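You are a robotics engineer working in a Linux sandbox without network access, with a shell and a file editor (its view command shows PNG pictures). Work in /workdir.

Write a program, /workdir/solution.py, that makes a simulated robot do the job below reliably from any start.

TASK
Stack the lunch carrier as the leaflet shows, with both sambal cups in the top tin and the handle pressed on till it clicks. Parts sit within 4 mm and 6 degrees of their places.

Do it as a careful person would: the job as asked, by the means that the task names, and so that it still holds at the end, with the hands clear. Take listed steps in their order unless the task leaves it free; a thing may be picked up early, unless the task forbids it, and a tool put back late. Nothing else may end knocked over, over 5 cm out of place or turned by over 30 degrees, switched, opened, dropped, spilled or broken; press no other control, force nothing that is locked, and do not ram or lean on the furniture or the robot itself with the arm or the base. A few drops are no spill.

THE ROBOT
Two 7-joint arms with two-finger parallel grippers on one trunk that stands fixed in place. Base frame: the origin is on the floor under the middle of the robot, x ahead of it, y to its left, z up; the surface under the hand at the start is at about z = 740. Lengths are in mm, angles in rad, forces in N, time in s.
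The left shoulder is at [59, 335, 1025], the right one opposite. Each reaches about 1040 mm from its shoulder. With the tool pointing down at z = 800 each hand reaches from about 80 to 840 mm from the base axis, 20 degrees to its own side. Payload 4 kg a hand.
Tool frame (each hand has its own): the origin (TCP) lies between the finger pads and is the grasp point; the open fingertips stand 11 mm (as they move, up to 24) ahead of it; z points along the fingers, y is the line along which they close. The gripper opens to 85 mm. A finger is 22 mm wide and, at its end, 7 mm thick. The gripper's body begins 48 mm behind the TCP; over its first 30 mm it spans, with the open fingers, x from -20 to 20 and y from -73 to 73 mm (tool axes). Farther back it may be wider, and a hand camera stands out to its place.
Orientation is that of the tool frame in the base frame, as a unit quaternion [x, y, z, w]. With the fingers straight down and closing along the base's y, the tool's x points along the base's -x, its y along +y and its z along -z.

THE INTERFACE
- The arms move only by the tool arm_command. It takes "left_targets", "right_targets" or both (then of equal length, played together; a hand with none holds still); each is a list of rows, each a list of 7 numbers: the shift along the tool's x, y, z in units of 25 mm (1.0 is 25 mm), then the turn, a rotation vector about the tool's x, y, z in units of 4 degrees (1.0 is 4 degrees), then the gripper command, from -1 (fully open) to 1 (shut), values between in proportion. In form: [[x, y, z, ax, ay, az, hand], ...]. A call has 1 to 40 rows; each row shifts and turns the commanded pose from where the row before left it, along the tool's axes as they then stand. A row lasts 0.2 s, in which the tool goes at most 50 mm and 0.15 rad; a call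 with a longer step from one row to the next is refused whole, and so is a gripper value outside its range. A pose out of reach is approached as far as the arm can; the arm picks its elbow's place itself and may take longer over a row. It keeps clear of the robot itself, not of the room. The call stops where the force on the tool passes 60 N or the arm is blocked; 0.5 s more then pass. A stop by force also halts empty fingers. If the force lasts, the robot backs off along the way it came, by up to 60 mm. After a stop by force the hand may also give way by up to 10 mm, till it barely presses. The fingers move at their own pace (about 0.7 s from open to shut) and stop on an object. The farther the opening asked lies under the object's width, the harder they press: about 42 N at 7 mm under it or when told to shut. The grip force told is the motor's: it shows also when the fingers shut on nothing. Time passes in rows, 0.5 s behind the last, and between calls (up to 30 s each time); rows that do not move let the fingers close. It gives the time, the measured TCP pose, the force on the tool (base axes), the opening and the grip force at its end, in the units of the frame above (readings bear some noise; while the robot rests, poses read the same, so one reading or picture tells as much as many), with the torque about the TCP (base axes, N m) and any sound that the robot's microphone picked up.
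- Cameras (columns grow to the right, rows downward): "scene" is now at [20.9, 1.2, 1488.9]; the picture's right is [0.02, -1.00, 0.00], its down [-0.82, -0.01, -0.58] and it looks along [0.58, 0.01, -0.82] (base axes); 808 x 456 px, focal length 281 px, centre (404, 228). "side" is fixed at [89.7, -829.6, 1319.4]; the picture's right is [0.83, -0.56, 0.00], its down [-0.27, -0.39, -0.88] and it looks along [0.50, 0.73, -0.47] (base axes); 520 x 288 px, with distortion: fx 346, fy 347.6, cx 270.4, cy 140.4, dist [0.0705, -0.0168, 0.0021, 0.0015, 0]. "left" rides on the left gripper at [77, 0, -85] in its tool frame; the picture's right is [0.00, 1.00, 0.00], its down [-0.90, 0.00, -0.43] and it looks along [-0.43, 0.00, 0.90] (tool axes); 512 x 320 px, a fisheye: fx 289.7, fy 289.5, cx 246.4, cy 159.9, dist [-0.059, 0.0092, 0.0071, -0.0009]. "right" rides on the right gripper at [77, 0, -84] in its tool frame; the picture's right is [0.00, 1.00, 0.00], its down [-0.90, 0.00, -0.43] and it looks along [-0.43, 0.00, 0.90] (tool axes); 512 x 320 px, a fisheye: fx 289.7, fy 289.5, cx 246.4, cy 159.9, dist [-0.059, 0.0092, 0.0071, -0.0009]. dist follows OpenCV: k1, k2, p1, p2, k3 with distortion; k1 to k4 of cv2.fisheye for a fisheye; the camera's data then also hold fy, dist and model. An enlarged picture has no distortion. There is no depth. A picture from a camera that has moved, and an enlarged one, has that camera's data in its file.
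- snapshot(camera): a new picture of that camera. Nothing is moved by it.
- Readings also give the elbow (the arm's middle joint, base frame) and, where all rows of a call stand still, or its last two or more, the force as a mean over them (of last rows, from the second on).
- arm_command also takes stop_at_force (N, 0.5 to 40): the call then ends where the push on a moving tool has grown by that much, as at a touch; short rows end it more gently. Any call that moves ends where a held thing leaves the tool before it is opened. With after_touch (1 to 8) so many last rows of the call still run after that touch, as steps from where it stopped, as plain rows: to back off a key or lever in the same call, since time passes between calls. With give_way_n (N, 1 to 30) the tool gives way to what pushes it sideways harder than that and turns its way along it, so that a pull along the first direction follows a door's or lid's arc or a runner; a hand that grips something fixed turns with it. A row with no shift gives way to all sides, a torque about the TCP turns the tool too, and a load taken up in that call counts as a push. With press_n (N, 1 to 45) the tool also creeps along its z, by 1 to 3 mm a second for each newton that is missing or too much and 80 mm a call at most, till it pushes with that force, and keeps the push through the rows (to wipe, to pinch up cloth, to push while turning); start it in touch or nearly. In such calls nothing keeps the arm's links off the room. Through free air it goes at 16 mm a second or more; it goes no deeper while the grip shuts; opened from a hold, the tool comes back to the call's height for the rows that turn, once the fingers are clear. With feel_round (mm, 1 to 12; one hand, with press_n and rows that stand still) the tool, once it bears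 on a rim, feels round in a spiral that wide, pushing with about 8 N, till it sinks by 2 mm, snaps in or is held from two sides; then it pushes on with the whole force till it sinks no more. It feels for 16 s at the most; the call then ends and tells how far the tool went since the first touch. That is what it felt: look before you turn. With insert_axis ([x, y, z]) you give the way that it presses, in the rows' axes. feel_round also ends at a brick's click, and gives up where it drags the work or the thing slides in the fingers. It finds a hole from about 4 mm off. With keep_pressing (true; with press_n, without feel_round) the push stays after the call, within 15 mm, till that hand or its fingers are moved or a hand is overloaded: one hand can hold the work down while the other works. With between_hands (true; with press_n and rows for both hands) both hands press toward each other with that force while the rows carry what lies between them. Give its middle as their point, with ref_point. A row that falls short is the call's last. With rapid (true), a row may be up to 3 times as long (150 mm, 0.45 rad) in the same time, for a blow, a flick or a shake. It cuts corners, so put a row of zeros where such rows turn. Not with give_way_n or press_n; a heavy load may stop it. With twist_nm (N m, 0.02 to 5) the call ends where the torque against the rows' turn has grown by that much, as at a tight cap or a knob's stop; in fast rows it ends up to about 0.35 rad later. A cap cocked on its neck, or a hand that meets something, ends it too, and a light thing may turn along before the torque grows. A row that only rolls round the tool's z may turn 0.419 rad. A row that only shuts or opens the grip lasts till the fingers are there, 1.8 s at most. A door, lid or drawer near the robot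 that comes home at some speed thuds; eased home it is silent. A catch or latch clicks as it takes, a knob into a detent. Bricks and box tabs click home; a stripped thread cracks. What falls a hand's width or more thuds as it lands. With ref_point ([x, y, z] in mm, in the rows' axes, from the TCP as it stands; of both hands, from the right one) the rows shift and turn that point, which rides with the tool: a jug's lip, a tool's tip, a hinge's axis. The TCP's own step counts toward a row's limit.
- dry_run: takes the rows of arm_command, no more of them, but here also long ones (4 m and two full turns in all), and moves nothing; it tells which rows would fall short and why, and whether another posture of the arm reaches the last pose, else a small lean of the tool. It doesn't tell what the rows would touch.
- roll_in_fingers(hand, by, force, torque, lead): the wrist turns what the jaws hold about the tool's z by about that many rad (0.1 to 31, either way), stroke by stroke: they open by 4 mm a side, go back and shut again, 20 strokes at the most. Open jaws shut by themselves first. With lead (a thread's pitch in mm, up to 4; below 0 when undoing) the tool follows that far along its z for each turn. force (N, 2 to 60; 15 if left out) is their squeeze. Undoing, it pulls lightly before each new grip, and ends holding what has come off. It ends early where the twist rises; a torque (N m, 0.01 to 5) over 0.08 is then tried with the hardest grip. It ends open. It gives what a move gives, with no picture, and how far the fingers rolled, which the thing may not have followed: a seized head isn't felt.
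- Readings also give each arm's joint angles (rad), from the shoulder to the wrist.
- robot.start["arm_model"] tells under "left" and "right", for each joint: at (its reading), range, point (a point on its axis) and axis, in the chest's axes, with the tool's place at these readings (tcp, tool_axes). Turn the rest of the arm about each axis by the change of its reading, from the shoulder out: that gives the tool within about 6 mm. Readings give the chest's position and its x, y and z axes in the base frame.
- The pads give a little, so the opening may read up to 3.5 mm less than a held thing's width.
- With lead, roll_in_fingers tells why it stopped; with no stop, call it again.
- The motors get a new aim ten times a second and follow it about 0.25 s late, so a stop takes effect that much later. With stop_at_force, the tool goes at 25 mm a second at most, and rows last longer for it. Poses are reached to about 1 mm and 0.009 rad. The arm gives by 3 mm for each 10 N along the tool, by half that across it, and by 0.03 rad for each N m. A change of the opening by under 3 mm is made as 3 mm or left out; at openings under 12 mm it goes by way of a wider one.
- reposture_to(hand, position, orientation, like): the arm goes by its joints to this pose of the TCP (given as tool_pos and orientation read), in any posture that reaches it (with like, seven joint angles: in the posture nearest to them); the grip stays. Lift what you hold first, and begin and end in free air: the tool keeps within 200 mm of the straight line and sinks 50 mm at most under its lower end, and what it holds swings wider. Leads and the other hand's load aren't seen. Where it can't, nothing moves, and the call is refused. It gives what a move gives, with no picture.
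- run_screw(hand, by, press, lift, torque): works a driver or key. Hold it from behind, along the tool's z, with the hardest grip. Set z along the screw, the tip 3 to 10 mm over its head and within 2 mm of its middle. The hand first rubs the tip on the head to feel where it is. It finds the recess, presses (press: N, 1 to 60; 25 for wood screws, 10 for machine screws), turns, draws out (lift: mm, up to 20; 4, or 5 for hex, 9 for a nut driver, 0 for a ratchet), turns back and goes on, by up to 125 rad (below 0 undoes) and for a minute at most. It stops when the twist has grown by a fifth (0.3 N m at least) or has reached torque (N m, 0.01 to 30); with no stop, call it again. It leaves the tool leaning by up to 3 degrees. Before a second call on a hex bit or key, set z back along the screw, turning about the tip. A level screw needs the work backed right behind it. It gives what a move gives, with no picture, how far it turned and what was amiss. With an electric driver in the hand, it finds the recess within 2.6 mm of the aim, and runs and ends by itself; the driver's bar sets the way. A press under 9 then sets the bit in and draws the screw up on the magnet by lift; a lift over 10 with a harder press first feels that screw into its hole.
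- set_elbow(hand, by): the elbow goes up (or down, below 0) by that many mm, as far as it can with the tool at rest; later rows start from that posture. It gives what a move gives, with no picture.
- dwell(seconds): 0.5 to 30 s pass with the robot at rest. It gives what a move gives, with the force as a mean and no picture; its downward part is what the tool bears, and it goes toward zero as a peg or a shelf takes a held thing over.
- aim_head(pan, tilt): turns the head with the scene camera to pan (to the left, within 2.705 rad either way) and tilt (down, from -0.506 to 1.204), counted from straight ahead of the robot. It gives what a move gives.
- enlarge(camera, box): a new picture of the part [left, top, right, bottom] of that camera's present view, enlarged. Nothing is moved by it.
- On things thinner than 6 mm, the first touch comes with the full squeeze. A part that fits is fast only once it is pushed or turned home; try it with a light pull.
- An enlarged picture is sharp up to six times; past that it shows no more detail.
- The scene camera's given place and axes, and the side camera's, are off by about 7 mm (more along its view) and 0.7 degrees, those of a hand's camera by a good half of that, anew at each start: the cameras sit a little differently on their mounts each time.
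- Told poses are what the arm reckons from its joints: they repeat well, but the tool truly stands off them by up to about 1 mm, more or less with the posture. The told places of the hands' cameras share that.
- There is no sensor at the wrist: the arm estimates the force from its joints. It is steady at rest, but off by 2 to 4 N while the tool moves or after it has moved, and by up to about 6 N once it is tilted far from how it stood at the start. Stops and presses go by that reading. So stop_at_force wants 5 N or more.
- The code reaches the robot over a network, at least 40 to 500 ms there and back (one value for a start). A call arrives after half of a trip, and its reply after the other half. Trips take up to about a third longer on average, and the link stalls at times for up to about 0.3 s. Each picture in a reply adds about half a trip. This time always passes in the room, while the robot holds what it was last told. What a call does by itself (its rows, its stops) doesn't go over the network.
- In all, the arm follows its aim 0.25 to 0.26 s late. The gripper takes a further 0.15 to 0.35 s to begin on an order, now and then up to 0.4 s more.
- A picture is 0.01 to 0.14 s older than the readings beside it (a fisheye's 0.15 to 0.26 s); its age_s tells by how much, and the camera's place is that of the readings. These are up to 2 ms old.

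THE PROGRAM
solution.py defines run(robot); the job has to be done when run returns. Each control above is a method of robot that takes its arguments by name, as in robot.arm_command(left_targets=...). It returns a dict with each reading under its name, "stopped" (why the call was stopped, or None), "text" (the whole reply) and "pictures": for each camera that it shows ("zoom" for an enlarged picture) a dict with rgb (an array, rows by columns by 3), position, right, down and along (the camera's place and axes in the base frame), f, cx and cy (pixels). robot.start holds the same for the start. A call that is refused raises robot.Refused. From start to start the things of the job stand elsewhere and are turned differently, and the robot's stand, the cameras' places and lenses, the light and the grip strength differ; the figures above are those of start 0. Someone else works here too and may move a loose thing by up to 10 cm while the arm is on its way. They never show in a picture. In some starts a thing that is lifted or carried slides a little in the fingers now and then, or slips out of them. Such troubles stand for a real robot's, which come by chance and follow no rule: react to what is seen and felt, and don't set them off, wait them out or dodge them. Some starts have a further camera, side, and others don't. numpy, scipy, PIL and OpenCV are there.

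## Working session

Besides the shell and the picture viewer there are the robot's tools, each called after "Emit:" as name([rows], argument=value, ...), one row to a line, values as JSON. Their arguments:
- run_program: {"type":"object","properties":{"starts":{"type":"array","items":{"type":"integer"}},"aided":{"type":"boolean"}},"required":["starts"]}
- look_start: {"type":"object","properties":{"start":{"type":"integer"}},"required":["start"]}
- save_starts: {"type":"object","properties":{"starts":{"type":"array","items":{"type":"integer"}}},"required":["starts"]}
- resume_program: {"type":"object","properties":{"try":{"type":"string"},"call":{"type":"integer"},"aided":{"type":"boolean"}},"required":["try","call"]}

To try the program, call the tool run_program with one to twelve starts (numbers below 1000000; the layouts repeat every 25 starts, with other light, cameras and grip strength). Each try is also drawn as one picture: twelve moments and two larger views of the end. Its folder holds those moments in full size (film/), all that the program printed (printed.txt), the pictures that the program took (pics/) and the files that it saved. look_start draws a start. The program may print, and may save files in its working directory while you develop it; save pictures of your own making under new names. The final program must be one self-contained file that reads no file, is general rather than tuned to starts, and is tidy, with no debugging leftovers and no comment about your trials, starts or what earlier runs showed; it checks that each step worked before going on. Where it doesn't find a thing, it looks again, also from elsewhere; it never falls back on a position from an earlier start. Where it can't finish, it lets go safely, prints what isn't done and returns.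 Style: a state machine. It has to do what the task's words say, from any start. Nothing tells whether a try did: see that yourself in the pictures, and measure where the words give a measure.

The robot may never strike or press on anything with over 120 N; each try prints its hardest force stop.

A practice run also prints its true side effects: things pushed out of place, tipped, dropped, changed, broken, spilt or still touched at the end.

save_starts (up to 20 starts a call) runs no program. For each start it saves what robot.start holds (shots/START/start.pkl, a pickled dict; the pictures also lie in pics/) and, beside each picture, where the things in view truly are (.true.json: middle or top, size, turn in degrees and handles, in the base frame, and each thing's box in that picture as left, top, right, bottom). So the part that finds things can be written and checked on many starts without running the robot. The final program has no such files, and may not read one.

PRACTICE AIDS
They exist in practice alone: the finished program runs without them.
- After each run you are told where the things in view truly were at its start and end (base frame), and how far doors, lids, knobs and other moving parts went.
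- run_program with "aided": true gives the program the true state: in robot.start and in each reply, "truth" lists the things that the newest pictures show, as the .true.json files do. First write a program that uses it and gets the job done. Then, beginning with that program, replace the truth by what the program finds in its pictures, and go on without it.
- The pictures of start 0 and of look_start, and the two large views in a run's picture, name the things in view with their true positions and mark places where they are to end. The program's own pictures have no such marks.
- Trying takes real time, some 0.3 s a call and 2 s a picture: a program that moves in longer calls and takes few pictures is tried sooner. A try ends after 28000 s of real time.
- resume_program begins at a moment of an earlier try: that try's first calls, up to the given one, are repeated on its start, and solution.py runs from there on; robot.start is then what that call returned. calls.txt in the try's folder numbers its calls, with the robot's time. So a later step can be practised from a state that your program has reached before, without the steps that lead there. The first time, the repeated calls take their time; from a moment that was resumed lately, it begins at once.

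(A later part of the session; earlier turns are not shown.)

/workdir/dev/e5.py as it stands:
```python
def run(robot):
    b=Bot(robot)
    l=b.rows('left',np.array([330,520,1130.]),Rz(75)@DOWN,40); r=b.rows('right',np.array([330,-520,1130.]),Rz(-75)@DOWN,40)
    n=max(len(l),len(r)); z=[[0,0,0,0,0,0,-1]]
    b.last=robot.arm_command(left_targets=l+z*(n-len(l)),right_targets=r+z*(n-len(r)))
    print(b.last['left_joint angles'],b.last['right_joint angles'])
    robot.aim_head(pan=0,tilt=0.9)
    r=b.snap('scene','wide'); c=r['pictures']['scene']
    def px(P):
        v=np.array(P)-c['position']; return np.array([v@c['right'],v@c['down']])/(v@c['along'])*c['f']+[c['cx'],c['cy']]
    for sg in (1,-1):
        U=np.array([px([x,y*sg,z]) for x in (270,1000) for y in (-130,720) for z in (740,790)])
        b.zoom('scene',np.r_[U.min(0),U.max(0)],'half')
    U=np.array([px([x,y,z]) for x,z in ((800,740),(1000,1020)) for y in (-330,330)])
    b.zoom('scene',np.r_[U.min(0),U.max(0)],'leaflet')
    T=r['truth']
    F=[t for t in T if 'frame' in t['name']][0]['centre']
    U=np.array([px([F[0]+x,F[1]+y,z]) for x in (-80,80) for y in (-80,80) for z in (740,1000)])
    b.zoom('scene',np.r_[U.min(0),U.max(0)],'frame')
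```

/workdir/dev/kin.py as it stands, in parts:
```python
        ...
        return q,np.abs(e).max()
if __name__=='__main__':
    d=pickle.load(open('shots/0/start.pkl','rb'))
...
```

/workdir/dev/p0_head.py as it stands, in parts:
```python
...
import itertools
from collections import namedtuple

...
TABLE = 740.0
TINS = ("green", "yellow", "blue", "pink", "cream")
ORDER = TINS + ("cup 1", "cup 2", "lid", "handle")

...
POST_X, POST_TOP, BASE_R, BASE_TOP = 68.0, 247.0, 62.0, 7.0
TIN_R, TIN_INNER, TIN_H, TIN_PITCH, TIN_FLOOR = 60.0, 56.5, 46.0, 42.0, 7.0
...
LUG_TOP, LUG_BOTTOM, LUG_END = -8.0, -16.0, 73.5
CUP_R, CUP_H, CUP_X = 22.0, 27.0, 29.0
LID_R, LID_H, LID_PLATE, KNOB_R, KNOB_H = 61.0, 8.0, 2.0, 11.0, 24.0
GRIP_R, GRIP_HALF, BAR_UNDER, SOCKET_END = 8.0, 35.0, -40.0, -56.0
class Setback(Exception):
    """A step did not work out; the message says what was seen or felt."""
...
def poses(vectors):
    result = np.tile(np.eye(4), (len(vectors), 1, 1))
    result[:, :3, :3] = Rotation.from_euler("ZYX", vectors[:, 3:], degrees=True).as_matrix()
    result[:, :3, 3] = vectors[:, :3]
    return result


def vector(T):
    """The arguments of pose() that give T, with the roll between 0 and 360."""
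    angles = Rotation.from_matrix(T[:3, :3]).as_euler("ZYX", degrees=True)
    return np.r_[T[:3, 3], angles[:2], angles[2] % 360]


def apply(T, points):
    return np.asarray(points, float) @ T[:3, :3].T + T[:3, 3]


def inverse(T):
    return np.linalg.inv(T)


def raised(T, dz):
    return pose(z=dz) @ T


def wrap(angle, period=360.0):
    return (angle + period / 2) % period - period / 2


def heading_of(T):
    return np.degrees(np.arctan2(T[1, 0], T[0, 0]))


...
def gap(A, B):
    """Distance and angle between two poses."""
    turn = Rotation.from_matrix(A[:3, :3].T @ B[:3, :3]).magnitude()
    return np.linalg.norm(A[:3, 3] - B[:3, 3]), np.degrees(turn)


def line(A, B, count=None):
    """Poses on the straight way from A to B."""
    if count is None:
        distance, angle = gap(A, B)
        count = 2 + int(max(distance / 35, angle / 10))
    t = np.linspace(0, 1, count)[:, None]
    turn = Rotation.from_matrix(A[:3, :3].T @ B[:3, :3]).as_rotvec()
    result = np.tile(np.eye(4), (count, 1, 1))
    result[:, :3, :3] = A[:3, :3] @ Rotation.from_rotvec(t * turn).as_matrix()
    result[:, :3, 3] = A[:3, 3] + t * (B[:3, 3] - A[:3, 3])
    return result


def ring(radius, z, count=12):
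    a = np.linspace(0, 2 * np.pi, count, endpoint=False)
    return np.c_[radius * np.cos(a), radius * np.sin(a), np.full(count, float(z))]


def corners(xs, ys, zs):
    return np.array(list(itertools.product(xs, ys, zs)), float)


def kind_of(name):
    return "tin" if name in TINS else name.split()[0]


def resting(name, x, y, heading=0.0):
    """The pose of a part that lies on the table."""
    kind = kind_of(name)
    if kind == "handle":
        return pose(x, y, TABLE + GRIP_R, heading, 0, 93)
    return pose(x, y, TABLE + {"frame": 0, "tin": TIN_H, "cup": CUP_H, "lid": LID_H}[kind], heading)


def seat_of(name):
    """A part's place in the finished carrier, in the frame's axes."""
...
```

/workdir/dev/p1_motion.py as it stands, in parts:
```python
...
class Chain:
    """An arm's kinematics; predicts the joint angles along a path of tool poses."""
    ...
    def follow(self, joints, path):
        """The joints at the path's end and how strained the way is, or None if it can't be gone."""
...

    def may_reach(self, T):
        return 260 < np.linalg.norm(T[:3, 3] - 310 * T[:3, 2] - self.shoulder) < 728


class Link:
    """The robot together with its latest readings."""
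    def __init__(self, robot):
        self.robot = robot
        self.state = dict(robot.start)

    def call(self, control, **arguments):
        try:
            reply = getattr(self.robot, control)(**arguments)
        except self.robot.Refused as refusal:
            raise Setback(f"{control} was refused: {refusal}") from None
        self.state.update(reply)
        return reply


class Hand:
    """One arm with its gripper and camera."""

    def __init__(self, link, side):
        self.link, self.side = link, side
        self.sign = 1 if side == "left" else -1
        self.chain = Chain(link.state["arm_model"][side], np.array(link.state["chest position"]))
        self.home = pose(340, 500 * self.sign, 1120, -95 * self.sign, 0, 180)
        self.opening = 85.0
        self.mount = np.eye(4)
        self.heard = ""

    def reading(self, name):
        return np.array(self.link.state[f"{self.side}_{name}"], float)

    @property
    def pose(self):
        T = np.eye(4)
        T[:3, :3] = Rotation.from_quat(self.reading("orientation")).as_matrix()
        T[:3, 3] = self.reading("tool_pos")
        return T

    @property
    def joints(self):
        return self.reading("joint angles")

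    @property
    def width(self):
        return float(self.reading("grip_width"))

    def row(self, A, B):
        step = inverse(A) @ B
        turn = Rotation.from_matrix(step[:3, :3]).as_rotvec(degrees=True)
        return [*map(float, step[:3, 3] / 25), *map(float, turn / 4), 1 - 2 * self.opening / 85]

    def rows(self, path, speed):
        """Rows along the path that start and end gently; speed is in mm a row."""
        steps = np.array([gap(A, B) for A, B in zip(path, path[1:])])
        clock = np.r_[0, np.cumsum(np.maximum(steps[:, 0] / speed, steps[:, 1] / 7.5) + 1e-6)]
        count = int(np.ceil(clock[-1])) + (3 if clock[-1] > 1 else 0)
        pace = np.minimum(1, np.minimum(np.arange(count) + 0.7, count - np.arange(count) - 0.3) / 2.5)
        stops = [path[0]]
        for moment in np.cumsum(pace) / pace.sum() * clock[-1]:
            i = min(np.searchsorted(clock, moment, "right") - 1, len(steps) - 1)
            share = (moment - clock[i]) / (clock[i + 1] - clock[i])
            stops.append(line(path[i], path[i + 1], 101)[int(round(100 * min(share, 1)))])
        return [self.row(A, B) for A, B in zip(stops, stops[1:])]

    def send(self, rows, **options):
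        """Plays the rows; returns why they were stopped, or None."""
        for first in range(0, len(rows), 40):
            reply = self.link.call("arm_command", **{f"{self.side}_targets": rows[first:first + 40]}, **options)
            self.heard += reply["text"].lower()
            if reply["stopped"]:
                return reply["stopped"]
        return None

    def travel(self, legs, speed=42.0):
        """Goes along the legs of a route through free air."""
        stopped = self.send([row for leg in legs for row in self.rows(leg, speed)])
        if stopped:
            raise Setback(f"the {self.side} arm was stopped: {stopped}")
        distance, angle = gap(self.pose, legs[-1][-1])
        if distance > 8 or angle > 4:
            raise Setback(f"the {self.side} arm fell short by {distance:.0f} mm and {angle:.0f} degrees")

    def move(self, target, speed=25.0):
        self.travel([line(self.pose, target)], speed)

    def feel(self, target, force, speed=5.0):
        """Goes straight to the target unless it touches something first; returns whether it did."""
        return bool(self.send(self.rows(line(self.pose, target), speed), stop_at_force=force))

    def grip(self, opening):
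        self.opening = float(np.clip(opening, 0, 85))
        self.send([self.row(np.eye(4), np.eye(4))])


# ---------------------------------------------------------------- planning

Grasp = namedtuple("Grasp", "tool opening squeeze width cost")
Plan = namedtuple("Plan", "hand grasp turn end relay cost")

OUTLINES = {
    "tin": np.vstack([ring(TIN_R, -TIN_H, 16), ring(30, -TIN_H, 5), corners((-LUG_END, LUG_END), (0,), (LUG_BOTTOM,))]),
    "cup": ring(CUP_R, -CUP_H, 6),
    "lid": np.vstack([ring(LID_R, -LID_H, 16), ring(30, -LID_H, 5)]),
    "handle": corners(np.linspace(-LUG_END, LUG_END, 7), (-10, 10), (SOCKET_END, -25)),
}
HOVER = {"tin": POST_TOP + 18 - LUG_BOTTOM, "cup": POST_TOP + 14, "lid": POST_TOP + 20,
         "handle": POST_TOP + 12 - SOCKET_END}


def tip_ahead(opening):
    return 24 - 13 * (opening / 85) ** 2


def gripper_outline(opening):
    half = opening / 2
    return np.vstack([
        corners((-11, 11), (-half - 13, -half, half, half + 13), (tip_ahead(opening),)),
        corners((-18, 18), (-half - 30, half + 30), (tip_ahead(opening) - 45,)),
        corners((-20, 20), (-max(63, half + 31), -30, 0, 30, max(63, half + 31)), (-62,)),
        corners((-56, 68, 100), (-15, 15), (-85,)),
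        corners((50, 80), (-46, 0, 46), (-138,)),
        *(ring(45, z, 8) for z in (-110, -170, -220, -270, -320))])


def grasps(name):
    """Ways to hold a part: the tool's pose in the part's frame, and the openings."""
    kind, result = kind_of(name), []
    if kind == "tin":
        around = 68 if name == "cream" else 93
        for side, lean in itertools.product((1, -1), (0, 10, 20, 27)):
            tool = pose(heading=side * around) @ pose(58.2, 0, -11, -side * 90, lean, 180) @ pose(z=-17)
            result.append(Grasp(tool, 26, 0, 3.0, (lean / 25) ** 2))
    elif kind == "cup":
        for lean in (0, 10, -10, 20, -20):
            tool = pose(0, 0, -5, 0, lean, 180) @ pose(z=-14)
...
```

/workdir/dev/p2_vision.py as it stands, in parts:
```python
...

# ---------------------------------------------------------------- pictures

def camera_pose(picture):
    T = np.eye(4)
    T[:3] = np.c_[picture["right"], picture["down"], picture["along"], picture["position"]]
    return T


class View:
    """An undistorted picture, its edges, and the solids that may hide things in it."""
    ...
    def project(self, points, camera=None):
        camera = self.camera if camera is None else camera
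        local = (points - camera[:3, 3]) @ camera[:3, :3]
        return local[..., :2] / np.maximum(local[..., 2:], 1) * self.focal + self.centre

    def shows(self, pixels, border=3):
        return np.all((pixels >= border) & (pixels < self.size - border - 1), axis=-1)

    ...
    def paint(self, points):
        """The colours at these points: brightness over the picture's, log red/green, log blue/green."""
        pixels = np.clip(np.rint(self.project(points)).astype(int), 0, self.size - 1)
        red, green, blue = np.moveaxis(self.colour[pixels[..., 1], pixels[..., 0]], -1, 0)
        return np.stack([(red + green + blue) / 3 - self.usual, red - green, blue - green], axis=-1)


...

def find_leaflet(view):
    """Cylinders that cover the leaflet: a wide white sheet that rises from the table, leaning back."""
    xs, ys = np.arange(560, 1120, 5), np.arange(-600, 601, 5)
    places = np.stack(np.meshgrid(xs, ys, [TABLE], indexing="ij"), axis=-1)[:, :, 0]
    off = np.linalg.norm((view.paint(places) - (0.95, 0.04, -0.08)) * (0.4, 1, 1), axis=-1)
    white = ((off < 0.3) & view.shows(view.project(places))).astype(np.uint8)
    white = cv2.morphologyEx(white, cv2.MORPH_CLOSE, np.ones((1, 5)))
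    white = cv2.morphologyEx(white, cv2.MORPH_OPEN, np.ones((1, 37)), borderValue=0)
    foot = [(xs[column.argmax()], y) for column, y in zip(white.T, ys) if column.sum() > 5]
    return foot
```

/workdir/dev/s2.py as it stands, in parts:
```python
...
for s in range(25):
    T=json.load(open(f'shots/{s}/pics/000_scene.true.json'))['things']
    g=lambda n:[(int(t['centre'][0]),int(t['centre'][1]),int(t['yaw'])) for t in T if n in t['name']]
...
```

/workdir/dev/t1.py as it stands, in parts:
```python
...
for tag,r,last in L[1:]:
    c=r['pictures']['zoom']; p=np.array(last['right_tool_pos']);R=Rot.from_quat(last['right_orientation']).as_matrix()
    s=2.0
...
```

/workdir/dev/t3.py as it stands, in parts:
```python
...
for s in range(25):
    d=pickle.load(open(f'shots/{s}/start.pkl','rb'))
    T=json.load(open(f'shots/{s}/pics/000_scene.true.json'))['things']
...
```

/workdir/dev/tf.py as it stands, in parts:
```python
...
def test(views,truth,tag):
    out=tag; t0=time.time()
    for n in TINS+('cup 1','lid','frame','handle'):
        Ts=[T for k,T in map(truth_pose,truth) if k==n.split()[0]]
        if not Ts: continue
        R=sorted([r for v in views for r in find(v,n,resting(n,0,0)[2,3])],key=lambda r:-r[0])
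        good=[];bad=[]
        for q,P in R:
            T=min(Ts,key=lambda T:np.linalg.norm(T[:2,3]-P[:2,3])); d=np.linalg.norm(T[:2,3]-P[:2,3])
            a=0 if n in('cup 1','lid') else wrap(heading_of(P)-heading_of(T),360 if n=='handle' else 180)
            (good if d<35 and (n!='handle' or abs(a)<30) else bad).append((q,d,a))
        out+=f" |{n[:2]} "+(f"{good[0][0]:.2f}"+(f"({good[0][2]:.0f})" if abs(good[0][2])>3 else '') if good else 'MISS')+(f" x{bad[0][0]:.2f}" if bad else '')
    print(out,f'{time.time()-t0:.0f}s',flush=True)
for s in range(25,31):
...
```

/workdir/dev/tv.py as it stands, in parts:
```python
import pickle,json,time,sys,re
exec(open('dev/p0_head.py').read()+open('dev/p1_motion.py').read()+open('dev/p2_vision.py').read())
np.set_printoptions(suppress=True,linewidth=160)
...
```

View /workdir/view/a.png

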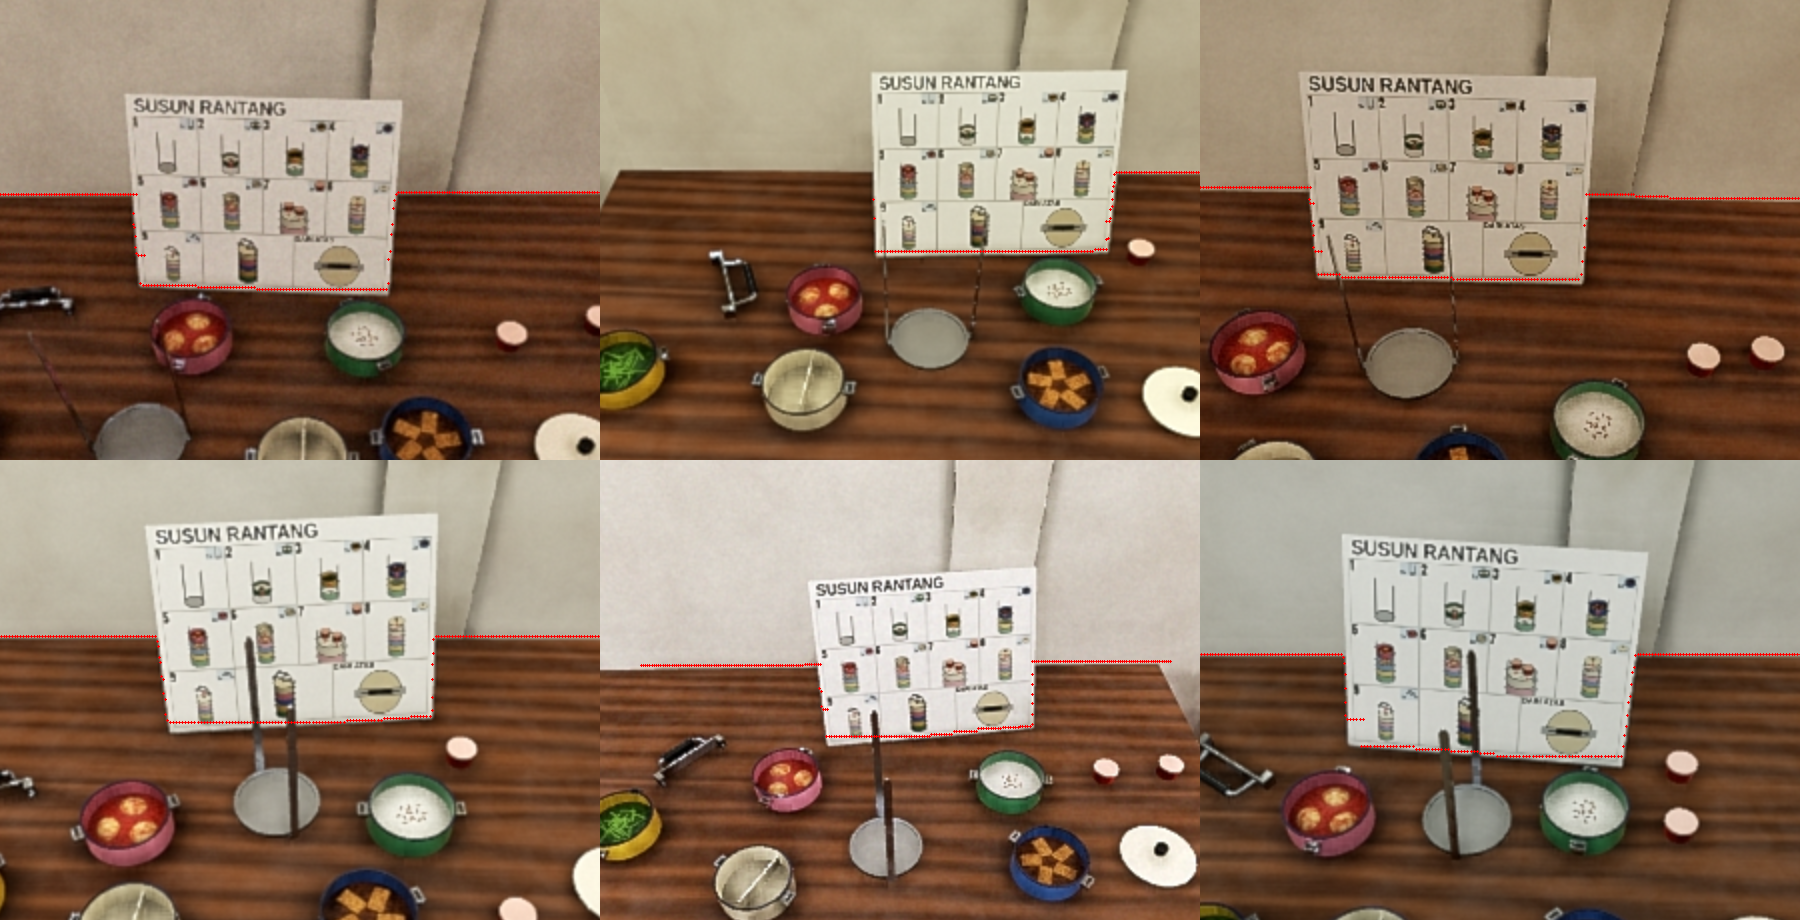

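```bash
cd /workdir; ls runs/009_start21/pics | head -8; head -5 runs/009_start21/calls.txt | cut -c1-200; df -h . | tail -1; python3 - <<'E'
s=open('dev/p1_motion.py').read()
head=s[:s.index('class Hand:')]
hand='''class Hand:
    """One arm with its gripper and camera."""

    def __init__(self, link, side):
        self.link, self.side = link, side
        self.sign = 1 if side == "left" else -1
        self.chain = Chain(link.state["arm_model"][side], np.array(link.state["chest position"]))
        self.home = pose(340, 500 * self.sign, 1120, -95 * self.sign, 0, 180)
        self.home_joints = None
        self.opening = 85.0
        self.lens = link.state["pictures"][side]
        self.mount = inverse(self.pose) @ camera_pose(self.lens)
        self.correction = np.eye(4)
        self.calibrated = False

    def reading(self, name):
        return np.array(self.link.state[f"{self.side}_{name}"], float)

    @property
    def pose(self):
        T = np.eye(4)
        T[:3, :3] = Rotation.from_quat(self.reading("orientation")).as_matrix()
        T[:3, 3] = self.reading("tool_pos")
        return T

    @property
    def joints(self):
        return self.reading("joint angles")

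    @property
    def width(self):
        return float(self.reading("grip_width"))

    def row(self, A, B):
        step = inverse(A) @ B
        turn = Rotation.from_matrix(step[:3, :3]).as_rotvec(degrees=True)
        return [*map(float, step[:3, 3] / 25), *map(float, turn / 4), 1 - 2 * self.opening / 85]

    def still(self, count):
        return [self.row(np.eye(4), np.eye(4))] * count

    def rows(self, path, speed):
        """Rows along the path that start and end gently; speed is in mm a row."""
        steps = np.array([gap(A, B) for A, B in itertools.pairwise(path)])
        clock = np.r_[0, np.cumsum(np.maximum(steps[:, 0] / speed, steps[:, 1] / min(7.5, speed / 4)) + 1e-6)]
        count = int(np.ceil(clock[-1])) + (3 if clock[-1] > 1 else 0)
        pace = np.minimum(1, np.minimum(np.arange(count) + 0.7, count - np.arange(count) - 0.3) / 2.5)
        stops = [path[0]]
        for moment in np.cumsum(pace) / pace.sum() * clock[-1]:
            i = min(np.searchsorted(clock, moment, "right") - 1, len(steps) - 1)
            stops.append(between(path[i], path[i + 1], [min(1, (moment - clock[i]) / (clock[i + 1] - clock[i]))])[0])
        return [self.row(A, B) for A, B in itertools.pairwise(stops)]

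    def send(self, rows, **options):
        """Plays the rows; returns why they were stopped, or None."""
        for batch in np.array_split(rows, -(-len(rows) // 40)):
            stopped = self.link.call("arm_command", **{f"{self.side}_targets": batch.tolist()}, **options)["stopped"]
            if stopped:
                return stopped
        return None

    def travel(self, legs, speed=42.0):
        """Goes along the legs of a route through free air."""
        stopped = self.send([row for leg in legs for row in self.rows(leg, speed)] + self.still(1))
        if stopped:
            raise Setback(f"the {self.side} arm was {stopped}")
        distance, angle = gap(self.pose, legs[-1][-1])
        if distance > 10 or angle > 4:
            raise Setback(f"the {self.side} arm fell short by {distance:.0f} mm and {angle:.0f} degrees")

    def move(self, target, speed=25.0):
        self.travel([line(self.pose, target)], speed)

    def feel(self, target, force, speed=5.0):
        """Goes straight to the target unless it touches something first; returns whether it stopped."""
        return bool(self.send(self.rows(line(self.pose, target), speed), stop_at_force=force))

    def grip(self, opening):
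        self.opening = float(np.clip(opening, 0, 85))
        self.send(self.still(1))

    def view(self, points, solids=()):
        """A new picture of the hand's camera, enlarged round these points."""
        local = apply(inverse(self.pose @ self.mount @ self.correction), points)
        flat = np.clip(local[:, :2] / np.maximum(local[:, 2:], 20), (-0.95, -0.48), (0.95, 0.48))
        low, high = flat.min(axis=0) - 0.1, flat.max(axis=0) + 0.1
        square = corners((low[0], high[0]), (low[1], high[1]), (0,))[:, :2]
        lens = self.lens
        matrix = np.array([[lens["f"], 0, lens["cx"]], [0, lens["fy"], lens["cy"]], [0, 0, 1]])
        pixels = cv2.fisheye.distortPoints(square[None], matrix, np.array(lens["dist"], float))[0]
        picture = self.link.enlarge(self.side, lens, pixels)
        return View(picture, self.correction, [(self.width, self.pose), *solids])


'''
head=head.replace('''        self.state.update(reply)
        return reply
''','''        self.state.update(reply)
        self.heard += str(reply.get("heard") or "")
        return reply

    def enlarge(self, camera, whole, pixels):
        """A new picture of that part of the camera's whole picture which holds the pixels."""
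        size = whole["rgb"].shape[1::-1]
        box = np.clip([pixels.min(axis=0), pixels.max(axis=0)], 0, size)
        return self.call("enlarge", camera=camera, box=box.ravel().tolist())["pictures"]["zoom"]
''').replace('''        self.state = dict(robot.start)
''','''        self.state = dict(robot.start)
        self.heard = ""
''').replace('''    def may_reach(self, T):
        return 260 < np.linalg.norm(T[:3, 3] - 310 * T[:3, 2] - self.shoulder) < 728
''','''    def span(self, T):
        """From the shoulder to the wrist, with the tool at this pose."""
        return T[:3, 3] - 310 * T[:3, 2] - self.shoulder

    def may_reach(self, T):
        return 260 < np.linalg.norm(self.span(T)) < 728

    def awkwardness(self, T):
        """Grows toward the end of the arm's reach, and as the hand's camera turns to face the shoulder."""
        span = self.span(T)
        facing = abs(wrap(heading_of(T) - np.degrees(np.arctan2(-span[1], -span[0]))))
        return max(0, (np.linalg.norm(span) - 640) / 70) ** 2 + max(0, 1 - facing / 35) ** 2
''')
plan='''# ---------------------------------------------------------------- planning

# tool: the tool's pose in the part's frame; opening, squeeze, release: the openings before, during
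# and after the hold; width: what the fingers then measure; stacks: whether the part can be stacked so.
Grasp = namedtuple("Grasp", "tool opening squeeze release width stacks cost")
Plan = namedtuple("Plan", "hand grasp turn end relay cost")

UNDERSIDES = {
    "tin": np.vstack([ring(TIN_R, -TIN_H, 16), ring(30, -TIN_H, 5), corners((-LUG_END, LUG_END), (0,), (LUG_BOTTOM,))]),
    "cup": ring(CUP_R, -CUP_H, 6),
    "lid": np.vstack([ring(LID_R, -LID_H, 16), ring(30, -LID_H, 5)]),
    "handle": corners(np.linspace(-LUG_END, LUG_END, 7), (-10, 10), (SOCKET_END, -25)),
}
# The height over the table at which a part waits above the carrier.
HOVER = {"tin": POST_TOP + 12 + TIN_H, "cup": POST_TOP + 14, "lid": POST_TOP + 20, "handle": POST_TOP + 14 - SOCKET_END}
OVER_GRASP = 32.0


def tip_ahead(opening):
    return 24 - 13 * (opening / 85) ** 2


def gripper_outline(opening):
    half = opening / 2
    return np.vstack([
        corners((-11, 11), (-half - 7, -half, half, half + 7), (tip_ahead(opening),)),
        corners((-11, 11), (-half - 13, half + 13), (tip_ahead(opening) - 7,)),
        corners((-18, 18), (-half - 30, half + 30), (tip_ahead(opening) - 45,)),
        corners((-20, 20), (-max(63, half + 31), -30, 0, 30, max(63, half + 31)), (-62,)),
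        corners((-56, 40, 68, 100), (-15, 15), (-85,)),
        corners((50, 80), (-46, 0, 46), (-138,)),
        *(ring(45, z, 8) for z in (-110, -170, -220, -270, -320))])


def grasps(name):
    """Ways to hold a part: a tin by its wall, a cup by its sides, the lid by its knob, the handle by its grip."""
    kind, result = kind_of(name), []
    if kind == "tin":
        best = 68 if name == "cream" else 93
        for around, side, lean in itertools.product((best, 40, 135), (1, -1), (0, 10, 20, 27)):
            tool = pose(heading=side * around) @ pose(58.2, 0, -11, -side * 90, lean, 180) @ pose(z=-17)
            result.append(Grasp(tool, 26, 0, 18, 3.8, around == best, (lean / 25) ** 2))
    elif kind == "cup":
        for lean in (0, 10, -10, 20, -20, 27, -27):
            tool = pose(0, 0, -5, 0, lean, 180) @ pose(z=-14)
            result.append(Grasp(tool, 70, 40, 50, 43.5, True, (lean / 20) ** 2))
    elif kind == "lid":
        for lean in (0, 15, 30):
            tool = pose(0, 0, KNOB_H - 9, 0, lean, 180) @ pose(z=-15)
            result.append(Grasp(tool, 55, 0, 45, 2 * KNOB_R, True, (lean / 35) ** 2))
    else:
        for heading, lean, roll in itertools.product((0, 180), (0, 12, -12, 22, -22), (0, 10, -10, 18, -18)):
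            back = 17 + abs(lean) / 5 + abs(roll) / 4.8
            tool = pose(roll=-93) @ pose(0, 0, 0, heading, lean, 180 + roll) @ pose(z=-back)
            result.append(Grasp(tool, 34 - abs(roll) / 1.8, 0, 32 - abs(roll) / 2, 2 * GRIP_R,
                                roll == 0 and abs(lean) < 15, (lean / 14) ** 2 + (roll / 9) ** 2))
    return result


class World:
    """Where the things are, and routes between them."""

    def __init__(self):
        self.loose = {}         # poses of the parts that are neither held nor stacked
        self.frame = None
        self.stacked = {}       # poses of the stacked parts, in the frame's axes
        self.leaflet = set()
        self.known_table = []   # places where a part has stood

    def top_tin(self):
        return next((name for name in TINS[::-1] if name in self.stacked), None)

    def on_carrier(self, T):
        return np.linalg.norm(T[:2, 3] - self.frame[:2, 3]) < BASE_R

    def carrier_shapes(self, margin):
        level = self.stacked[self.top_tin()][2, 3] if self.stacked else BASE_TOP
        shapes = [([(0, 0, 0)], BASE_R, level), ([(-POST_X, 0, 0), (POST_X, 0, 0)], 12 + margin, POST_TOP)]
        if "lid" in self.stacked:
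            shapes.append(([(0, 0, 0)], 15, POST_TOP))
        if "handle" in self.stacked:
            shapes.append((corners((-60, -30, 0, 30, 60), (0,), (0,)), 20, POST_TOP + 50))
        return [(self.frame, at, radius, TABLE + top) for at, radius, top in shapes]

    def obstacles(self, without=(), margin=0):
        """Upright cylinders, as rows of x, y, radius and top; the margin widens the frame's uprights."""
        shapes = [] if self.frame is None or "frame" in without else self.carrier_shapes(margin)
        for name, T in self.loose.items():
            if name in without:
                continue
            if name in TINS:
                shapes += [(T, [(0, 0, 0)], TIN_R, T[2, 3]), (T, [(-66, 0, 0), (66, 0, 0)], 11, T[2, 3])]
            elif name == "handle":
                shapes.append((T, corners((-55, -20, 20, 55), (0,), (-40, -10)), 20, T[2, 3] + 14))
            elif name == "lid":
                shapes += [(T, [(0, 0, 0)], LID_R, T[2, 3]), (T, [(0, 0, 0)], 14, T[2, 3] + KNOB_H)]
            else:
                shapes.append((T, [(0, 0, 0)], CUP_R, T[2, 3]))
        cylinders = [(*p[:2], radius, top) for T, at, radius, top in shapes for p in apply(T, at)]
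        return np.array(cylinders + sorted(self.leaflet)).reshape(-1, 4)

    @staticmethod
    def lift(path, body, obstacles, aside, above):
        """How far each pose has to rise for the body to clear the table and the obstacles."""
        points = body @ path[:, :3, :3].transpose(0, 2, 1) + path[:, None, :3, 3]
        floor = np.full(points.shape[:2], TABLE)
        low, high = points.min(axis=(0, 1)), points.max(axis=(0, 1))
        for x, y, radius, top in obstacles:
            reach = radius + aside
            if low[0] - reach < x < high[0] + reach and low[1] - reach < y < high[1] + reach:
                near = np.hypot(points[..., 0] - x, points[..., 1] - y) < reach
                floor[near] = np.maximum(floor[near], top)
        return (floor + above - points[..., 2]).max(axis=1)

    def routes(self, start, end, body, obstacles):
        """Routes as lists of legs, with their costs: straight up, over everything in the way, straight down."""
        a, b = vector(start), vector(end)
        short = wrap(b[3] - a[3])
        across = np.array([a[1] - b[1], b[0] - a[0]])
        across /= max(np.linalg.norm(across), 150.0)
        for bow, turn in itertools.product((0, 110, -110, 220, -220), (short, short - np.copysign(360, short))):
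            b[3] = a[3] + turn
            count = 3 + int(max((np.linalg.norm(b[:3] - a[:3]) + abs(bow)) / 22, np.abs(b[3:] - a[3:]).max() / 8))
            t = np.linspace(0, 1, count)[:, None]
            way = a + t * (b - a)
            way[:, :2] += np.sin(np.pi * t) * bow * across
            need = way[:, 2] + np.maximum(0, self.lift(poses(way), body, obstacles, 22, 12))
            need = np.maximum(need, np.r_[need[1:], 0])
            run = np.r_[0, np.cumsum(np.linalg.norm(np.diff(way[:, :2], axis=0), axis=1))]
            way[:, 2] = (need - 0.8 * np.maximum(0, np.abs(run - run[:, None]) - 20)).max(axis=1)
            over = poses(way)
            legs = [line(start, over[0]), over, line(over[-1], end)]
            yield [leg for leg in legs if leg is over or gap(leg[0], leg[-1])[0] > 0.01], abs(turn) / 900 + abs(bow) / 700

    def route(self, hand, joints, start, end, body, obstacles):
        """The first route that the arm can go: its legs, the joints at its end and its cost."""
        for legs, cost in self.routes(start, end, body, obstacles) if hand.chain.may_reach(end) else ():
            path = np.concatenate(legs)
            if all(hand.chain.may_reach(T) for T in path[2:]):
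                gone = hand.chain.follow(joints, path)
                if gone:
                    return legs, gone[0], cost + gone[1]
        return None

    def vantage(self, hand, tool, target, offset):
        """A free pose with the target at that offset from the TCP, turned like the tool and leaning as the reach asks."""
        upright = tool @ pose(*(apply(inverse(tool), target) - offset))
        away = target - hand.chain.shoulder
        pivot = pose(*target, np.degrees(np.arctan2(away[1], away[0])))
        for lean in range(0, 41, 8):
            T = pivot @ pose(lean=-lean) @ inverse(pivot) @ upright
            T = raised(T, max(0, self.lift(T[None], gripper_outline(85), self.obstacles(), 24, 15)[0]))
            if np.linalg.norm(hand.chain.span(T)) < 695:
                break
        return T

    def look_pose(self, hand, name, part, tool):
        """Where the hand stands, turned as for the grasp, to see the whole part clear of the fingers."""
        middle = apply(part, [0, 0, -24 if name == "handle" else 0])
        aside = apply(inverse(tool), middle)[1] / 2
        return self.vantage(hand, tool, middle, (30, 0, 100) if kind_of(name) == "cup" else (40, aside, 135))

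    def ends(self, name, frame=None):
        """The poses in which the part fits the carrier."""
        frame = self.frame if frame is None else frame
        return [frame @ seat_of(name) @ pose(heading=h) for h in range(0, 360, 30 if name == "lid" else 180)]

    @staticmethod
    def hover(name, end, relay):
        return raised(end, 40 if relay else TABLE + HOVER[kind_of(name)] - end[2, 3])

    def picks(self, hand, name, part):
        """Grasps of the part that touch nothing else, each with the turn of the part it uses and a cost."""
        kind, in_carrier = kind_of(name), self.on_carrier(part)
        obstacles = self.obstacles((name, "frame") if in_carrier else (name,))
        turns = (0,) if kind == "handle" else (0, 180) if kind == "tin" or in_carrier else range(0, 360, 45)
        for grasp, turn in itertools.product(grasps(name), turns):
            tool = part @ pose(heading=turn) @ grasp.tool
            if in_carrier:
                grasp = grasp._replace(opening=grasp.release)
            if hand.chain.may_reach(raised(tool, OVER_GRASP)) and not (in_carrier and not self.fits(name, grasp, tool)):
                for aside, cost in ((22, 0.0), (12, 0.4), (4, 1.5)):
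                    if self.lift(tool[None], gripper_outline(grasp.opening), obstacles, aside, -3)[0] <= 0:
                        yield grasp, turn, cost
                        break

    def fits(self, name, grasp, tool, frame=None):
        """Whether the hand has room at the carrier; with a cup, it may not lean far toward the nearer upright."""
        local = inverse(self.frame if frame is None else frame) @ tool
        cup = local @ inverse(grasp.tool)
        return grasp.stacks and not (kind_of(name) == "cup" and -local[0, 2] * np.sign(cup[0, 3]) > 0.2)

    def drops(self, hand, name, grasp, ends, relay):
        """Those of the ends to which the hand may bring the part with this grasp, each with a cost."""
        obstacles = self.obstacles((name,)) if relay else None
        for end in ends:
            tool, over = end @ grasp.tool, self.hover(name, end, relay) @ grasp.tool
            if hand.chain.may_reach(over) and hand.chain.may_reach(tool) and (
                    self.lift(tool[None], gripper_outline(grasp.release), obstacles, 15, -3)[0] <= 0 if relay
                    else self.fits(name, grasp, tool)):
                yield end, hand.chain.awkwardness(over)

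    @staticmethod
    def carried(name, grasp):
        return np.vstack([gripper_outline(grasp.width), apply(inverse(grasp.tool), UNDERSIDES[kind_of(name)])])

    def approach(self, hand, name, part, pick, grasp):
        """The joints and the cost after looking at the part and going down to it, or None."""
        joints, start, total = hand.joints, hand.pose, 0.0
        for stop in self.look_pose(hand, name, part, pick), raised(pick, OVER_GRASP):
            way = self.route(hand, joints, start, stop, gripper_outline(grasp.opening), self.obstacles())
            if not way:
                return None
            joints, start, total = way[1], stop, total + way[2] / 2
        down = hand.chain.follow(joints, line(start, pick))
        return down and (down[0], total + down[1])

    def delivery(self, hand, joints, start, name, grasp, end, relay):
        """The cost of carrying the part to the end, or None."""
        over = self.hover(name, end, relay) @ grasp.tool
        way = self.route(hand, joints, start, over, self.carried(name, grasp), self.obstacles((name,)))
        down = way and hand.chain.follow(way[1], line(raised(over, 8), end @ grasp.tool))
        return down and way[2] + 2 * down[1] + 1e-3

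    def plan(self, hands, name, part, ends, relay=False, enough=4):
        """The cheapest of the first few workable ways to pick the part up and bring it to one of the ends."""
        options = []
        for hand in hands:
            drops = {}
            for grasp, turn, cost in self.picks(hand, name, part):
                pick, key = part @ pose(heading=turn) @ grasp.tool, grasp.tool.tobytes()
                if key not in drops:
                    drops[key] = list(self.drops(hand, name, grasp, ends, relay))
                cost += grasp.cost + hand.chain.awkwardness(pick)
                options += [(cost + more, hand, grasp, turn, end, pick) for end, more in drops[key]]
        plans, approaches = [], {}
        for guess, hand, grasp, turn, end, pick in sorted(options, key=lambda option: option[0])[:80]:
            key = hand.side, pick.tobytes()
            if key not in approaches:
                approaches[key] = self.approach(hand, name, part, pick, grasp)
            cost = approaches[key] and self.delivery(hand, approaches[key][0], pick, name, grasp, end, relay)
            if cost:
                plans.append(Plan(hand, grasp, turn, end, relay, guess + approaches[key][1] + cost))
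                if len(plans) == enough:
                    break
        return min(plans, key=lambda plan: plan.cost, default=None)

    def plan_held(self, hand, name, grasp, ends, relay=False):
        """A way to bring the part that the hand holds to one of the ends."""
        for end, cost in sorted(self.drops(hand, name, grasp, ends, relay), key=lambda drop: drop[1]):
            if self.delivery(hand, hand.joints, hand.pose, name, grasp, end, relay):
                return Plan(hand, grasp, 0, end, relay, cost)
        return None

    def free_spots(self, name):
        """For each of a few free spots of the table, the best first: the part's poses there."""
        obstacles = self.obstacles((name,))
        spots = corners(np.arange(350, 760, 20), np.arange(-480, 481, 20), (0,))[:, :2]
        spots = spots[Delaunay(self.known_table, qhull_options="QJ").find_simplex(spots) >= 0]
        room = (np.linalg.norm(spots[:, None] - obstacles[:, :2], axis=-1) - obstacles[:, 2]).min(axis=1)
        room -= 30 if kind_of(name) == "cup" else 88
        rank = np.linalg.norm(spots - (480, 0), axis=1) - 3 * np.minimum(room, 50)
        chosen = []
        for spot in spots[room > 0][np.argsort(rank[room > 0])]:
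            if len(chosen) < 10 and all(np.linalg.norm(spot - other) > 90 for other in chosen):
                chosen.append(spot)
                yield [resting(name, *spot, heading) for heading in range(0, 360, 45)]

    def plan_relay(self, hands, name, part):
        """A plan that sets the part down on a free spot from which it can be stacked."""
        for ends in self.free_spots(name):
            while plan := self.plan(hands, name, part, ends, relay=True, enough=1):
                if self.plan(hands, name, plan.end, self.ends(name), enough=1):
                    return plan
                ends = [end for end in ends if end is not plan.end and kind_of(name) in ("tin", "handle")]
        return None

    def strain(self, hands, frame):
        """How hard it is to reach into the top tin with the frame at this pose."""
        def costs(name):
            for hand, grasp, end in itertools.product(hands, grasps(name), self.ends(name, frame)):
                over = self.hover(name, end, False) @ grasp.tool
                if self.fits(name, grasp, end @ grasp.tool, frame):
                    yield grasp.cost + hand.chain.awkwardness(over) + 5 * (not hand.chain.may_reach(over))
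        return max(min(costs(name)) for name in CUPS)

    def handier_frame(self, hands):
        """A pose for the frame, a little nearer or turned, if it stands almost out of reach; else None."""
        obstacles = self.obstacles(("frame",))
        best, least = None, self.strain(hands, self.frame) - 0.8
        for (x, y), turn in itertools.product([(0, 0), (-35, 0), (-28, 20), (-28, -20), (-18, 0)], (0, 18, -18)):
            frame = pose(x, y) @ self.frame @ pose(heading=turn)
            outline = apply(frame, np.vstack([ring(BASE_R, 0, 24), corners((-LUG_END, LUG_END), (-10, 10), (0,))]))
            room = (np.linalg.norm(outline[:, None, :2] - obstacles[:, :2], axis=-1) - obstacles[:, 2]).min()
            strain = self.strain(hands, frame) + abs(turn) / 60
            if room > 18 and strain < least:
                best, least = frame, strain
        return best
'''
open('dev/p1_motion.py','w').write(head+hand+plan)
s=open('dev/p0_head.py').read()
a=s.index('def line('); b=s.index('def ring(')
s=s[:a]+'''def between(A, B, shares):
    """Poses at these shares of the straight way from A to B."""
    t = np.array(shares, float)[:, None]
    turn = Rotation.from_matrix(A[:3, :3].T @ B[:3, :3]).as_rotvec()
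    result = np.tile(np.eye(4), (len(t), 1, 1))
    result[:, :3, :3] = A[:3, :3] @ Rotation.from_rotvec(t * turn).as_matrix()
    result[:, :3, 3] = A[:3, 3] + t * (B[:3, 3] - A[:3, 3])
    return result


def line(A, B):
    distance, angle = gap(A, B)
    return between(A, B, np.linspace(0, 1, 2 + int(max(distance / 35, angle / 10))))


'''+s[b:]
s=s.replace('''ORDER = TINS + ("cup 1", "cup 2", "lid", "handle")''','''CUPS = ("cup 1", "cup 2")
ORDER = TINS + CUPS + ("lid", "handle")''').replace('from collections import namedtuple','from collections import Counter, namedtuple')
open('dev/p0_head.py','w').write(s)
s=open('dev/p2_vision.py').read()
a=s.index('def find_leaflet')
s=s[:a]+'''def find_leaflet(view):
    """Cylinders that cover the leaflet: a wide white sheet that rises from the table, leaning back."""
    xs, ys = np.arange(560, 1000, 5), np.arange(-600, 601, 5)
    places = np.stack(np.meshgrid(xs, ys, [TABLE], indexing="ij"), axis=-1)[:, :, 0]
    off = np.linalg.norm((view.paint(places) - (0.95, 0.04, -0.08)) * (0.3, 1, 1), axis=-1)
    white = ((off < 0.33) & view.shows(view.project(places))).astype(np.uint8)
    white = cv2.morphologyEx(white, cv2.MORPH_CLOSE, np.ones((1, 3)))
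    white = cv2.morphologyEx(white, cv2.MORPH_OPEN, np.ones((1, 37)), borderValue=0)
    foot = [(xs[column.argmax()] // 10 * 10, y) for column, y in zip(white.T[::8], ys[::8]) if column.sum() > 5]
    return {(x + back, y, 28, TABLE + min(270, 2.2 * back))
            for x, y in foot for back in (20, 50, 85, 125, 165) if x + back < 1030}
'''
open('dev/p2_vision.py','w').write(s)
E
cat > dev/tplan.py <<'E'
import pickle,json,time,sys
exec(open('dev/p0_head.py').read()+open('dev/p1_motion.py').read()+open('dev/p2_vision.py').read())
class FR:
    def __init__(s,d): s.start=d
def truth_pose(t):
    n=t['name']; x,y,z=t['centre']
    if 'handle' in n:
        T=resting('handle',x,y,t['yaw']); T[:2,3]+=24*T[:2,2]; return 'handle',T
    n=[k for k in TINS+('cup','lid','frame') if k in n][0]
    return n,resting(n,x,y,t['yaw'])
def setup(s,rng=None):
    d=pickle.load(open(f'shots/{s}/start.pkl','rb')); link=Link(FR(d)); hands=[Hand(link,'left'),Hand(link,'right')]
    w=World(); c=0; w.leaflet=find_leaflet(View(d['pictures']['scene']))
    for t in json.load(open(f'shots/{s}/pics/000_scene.true.json'))['things']:
        if 'leaflet' in t['name']: continue
        if rng: t['yaw']=rng.uniform(-180,180)
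        n,T=truth_pose(t)
        if n=='cup': c+=1; n=f'cup {c}'
        if n=='frame': w.frame=T
        else: w.loose[n]=T
    w.known_table=[T[:2,3] for T in w.loose.values()]
    return link,hands,w
def put(link,h,q,T):
    link.state[h.side+'_joint angles']=q; link.state[h.side+'_tool_pos']=T[:3,3]; link.state[h.side+'_orientation']=Rotation.from_matrix(T[:3,:3]).as_quat()
def goto(link,w,h,T,body,wo=()):
    r=w.route(h,h.joints,h.pose,T,body,w.obstacles(wo))
    if r is None: return False
    put(link,h,r[1],T); return True
def straight(link,h,T):
    r=h.chain.follow(h.joints,line(h.pose,T))
    if r is None: print('NO LINE'); return
    put(link,h,r[0],T)
if __name__=='__main__':
  rng=np.random.default_rng(int(sys.argv[1])) if int(sys.argv[1]) else None
  for s in eval(sys.argv[2]):
    link,hands,w=setup(s,rng); out=f'{s}:'; t0=time.time()
    for h in hands: goto(link,w,h,h.home,gripper_outline(85)); h.home_joints=h.joints
    for n in ORDER:
        for k in range(2):
            p=w.plan(hands,n,w.loose[n],w.ends(n)) or w.plan_relay(hands,n,w.loose[n])
            if p is None: out+=f' {n}=FAIL'; w.stacked[n]=seat_of(n); del w.loose[n]; break
            h=p.hand; pick=w.loose[n]@pose(heading=p.turn)@p.grasp.tool
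            goto(link,w,h,w.look_pose(h,n,w.loose[n],pick),gripper_outline(p.grasp.opening)); goto(link,w,h,raised(pick,OVER_GRASP),gripper_outline(p.grasp.opening)); straight(link,h,pick)
            over=w.hover(n,p.end,p.relay)@p.grasp.tool
            goto(link,w,h,over,w.carried(n,p.grasp),(n,)); straight(link,h,p.end@p.grasp.tool); straight(link,h,over)
            out+=f" {n[:2]}{'>' if p.relay else '='}{h.side[0]}{p.cost:.1f}"
            if p.relay: w.loose[n]=p.end
            else:
                w.stacked[n]=seat_of(n); del w.loose[n]
                if n=='green':
                    F=w.handier_frame(hands)
                    if F is not None: out+=f' [{(vector(F)-vector(w.frame))[[0,1,3]].round()}]'; w.frame=F
            if not goto(link,w,h,h.home,gripper_outline(30)): out+='!'; put(link,h,h.home_joints,h.home)
            if not p.relay: break
    print(out,f'{time.time()-t0:.0f}s',flush=True)
E
(OMP_NUM_THREADS=1 python3 dev/tplan.py 0 'range(13)' > /tmp/a.txt 2>&1 &  OMP_NUM_THREADS=1 python3 dev/tplan.py 0 'range(13,25)' > /tmp/b.txt 2>&1; wait); cat /tmp/a.txt /tmp/b.txt
```

```text
000_left.json
000_left.png
000_right.json
000_right.png
000_scene.json
000_scene.png
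000_side.json
000_side.png
1 4.1 s arm_command
2 8.1 s arm_command
3 12.2 s arm_command
4 12.5 s enlarge
5 14.8 s arm_command
/dev/vda        252G  1.7G   80G   3% /
0: gr=l0.3 ye=l0.1 bl=l0.0 pi=l0.1 cr=l0.0 cu=r1.4 cu=r1.8 li=r1.0 ha>l2.1 ha=r0.4 2s
1: gr=r1.1 [[-35.   0.   0.]] ye=l0.8 bl=r0.4 pi=l4.4 cr=r0.6 cu>r5.2 cu=r1.3 cu=r1.6 li=r0.4 ha=l1.5 2s
2: gr=l0.1 ye=l0.1 bl=l0.1 pi=l0.1 cr=l0.2 cu=l2.8 cu>r0.1 cu=l0.2 li=l0.4 ha=l1.4 3s
3: gr=l1.5 ye=l0.3 bl=l0.6 pi=l0.3 cr=l0.4 cu=r1.4 cu=l0.5 li=r0.8 ha=l0.2! 2s
4: gr=r0.4 ye=l0.1 bl=l0.4 pi=l0.3 cr=l0.1 cu=r0.4 cu=r0.3 li=r0.3 ha=l2.9! 1s
5: gr=r0.5 ye=l0.6 bl=r0.6 pi=l0.6 cr=l0.3 cu=r0.7 cu=r1.3 li=l0.5 ha=l0.9 2s
6: gr=r2.0 ye=l1.1 bl=l0.9 pi=l0.9 cr=l1.3 cu=r3.0 cu=r2.7 li=r1.4 ha=l0.4 2s
7: gr=l0.7 ye=l0.0 bl=l0.1 pi=l0.1 cr=l0.1 cu>r0.2 cu=l0.4 cu=r2.7 li=r0.9 ha=l0.8! 2s
8: gr=r1.4 ye=l0.1 bl=l0.1 pi=l0.1 cr=l0.1 cu=r0.4 cu=r1.2 li=r0.6 ha=l2.6 2s
9: gr=r0.0 ye=l0.0 bl=r0.3 pi=l0.0 cr=l0.0 cu=r0.0 cu=r0.1 li=r0.1 ha>l2.0 ha=r0.3 2s
10: gr=r2.2 [[-28. -20.   0.]] ye=l1.4 bl=r0.7 pi>l0.2 pi=r0.7 cr=r0.9 cu=r3.0 cu=r3.2 li=r1.2 ha=l0.1 2s
11: gr=r0.3 ye=l0.6 bl=r0.4 pi=l0.6 cr=r0.5 cu=r0.6 cu=r0.8 li=r0.4 ha>l5.3 ha=r0.3 2s
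12: gr=r0.1 ye=l0.1 bl=r0.1 pi=l0.1 cr=l0.1 cu=r0.4 cu>r1.3 cu=l0.1 li=r0.3 ha>l1.2 ha=r0.2 2s
13: gr=r0.2 ye=l1.3 bl=r0.4 pi=l1.3 cr=r0.2 cu=r1.0 cu=r0.6 li=r0.3 ha=l0.8! 2s
14: gr=r1.0 ye=r1.2 bl=r1.1 pi=l1.9 cr=r0.7 cu=r1.7 cu=r0.6 li=r0.9 ha=l1.4 2s
15: gr=r1.0 ye=l0.7 bl=r1.1 pi=l0.7 cr=l0.8 cu=r1.2 cu>r2.0 cu=r0.6 li=r0.8 ha>l2.9 ha=l0.1! 2s
16: gr=r2.5 [[-28.  20.   0.]] ye=l0.3 bl=l0.4 pi=l0.3 cr=l0.4 cu>r1.2 cu=l1.8 cu=r2.6 li=r1.1 ha=l0.7! 2s
17: gr=r2.0 ye=r1.9 bl=r0.3 pi=r1.7 cr=r0.3 cu=r0.5 cu=r0.5 li=r0.3 ha=l3.2 2s
18: gr=r0.1 ye=l0.1 bl=r0.3 pi=l0.1 cr=l0.1 cu=r0.8 cu=r0.8 li>r3.5 li=l0.2 ha=l0.6 12s
19: gr=r2.9 [[-28.  20.   0.]] ye=l0.6 bl=l0.6 pi=l0.9 cr=l0.5 cu>r0.1 cu=l2.3 cu>r0.4 cu=l3.0 li=l0.4 ha>l6.1 ha=l0.3! 3s
20: gr=r0.1 ye=l0.1 bl=r0.3 pi=l0.0 cr=l0.2 cup 1=FAIL cu=r0.1 li=r0.0 ha=l1.8 1s
21: gr=r0.0 ye=l0.1 bl=r0.0 pi=l0.1 cr=l0.1 cu=r0.0 cu=r0.0 li=r0.3 ha=l0.6 1s
22: gr=r0.5 ye=l0.3 bl=l0.3 pi=l1.9 cr=l0.2 cu=l0.3 cu=r1.3 li=r0.7 ha>l2.7 ha=r0.2 2s
23: gr=l0.2 ye=l0.1 bl=l0.1 pi=l0.1 cr=l0.1 cu=r0.8 cu=r0.6 li=r0.5 ha=l0.7 2s
24: gr=r1.5 [[-28. -20.   0.]] ye=l1.0 bl=r0.4 pi=l1.8 cr=r0.5 cu=r1.4 cu=r0.8 li=r0.5 ha=l1.0 2s
```

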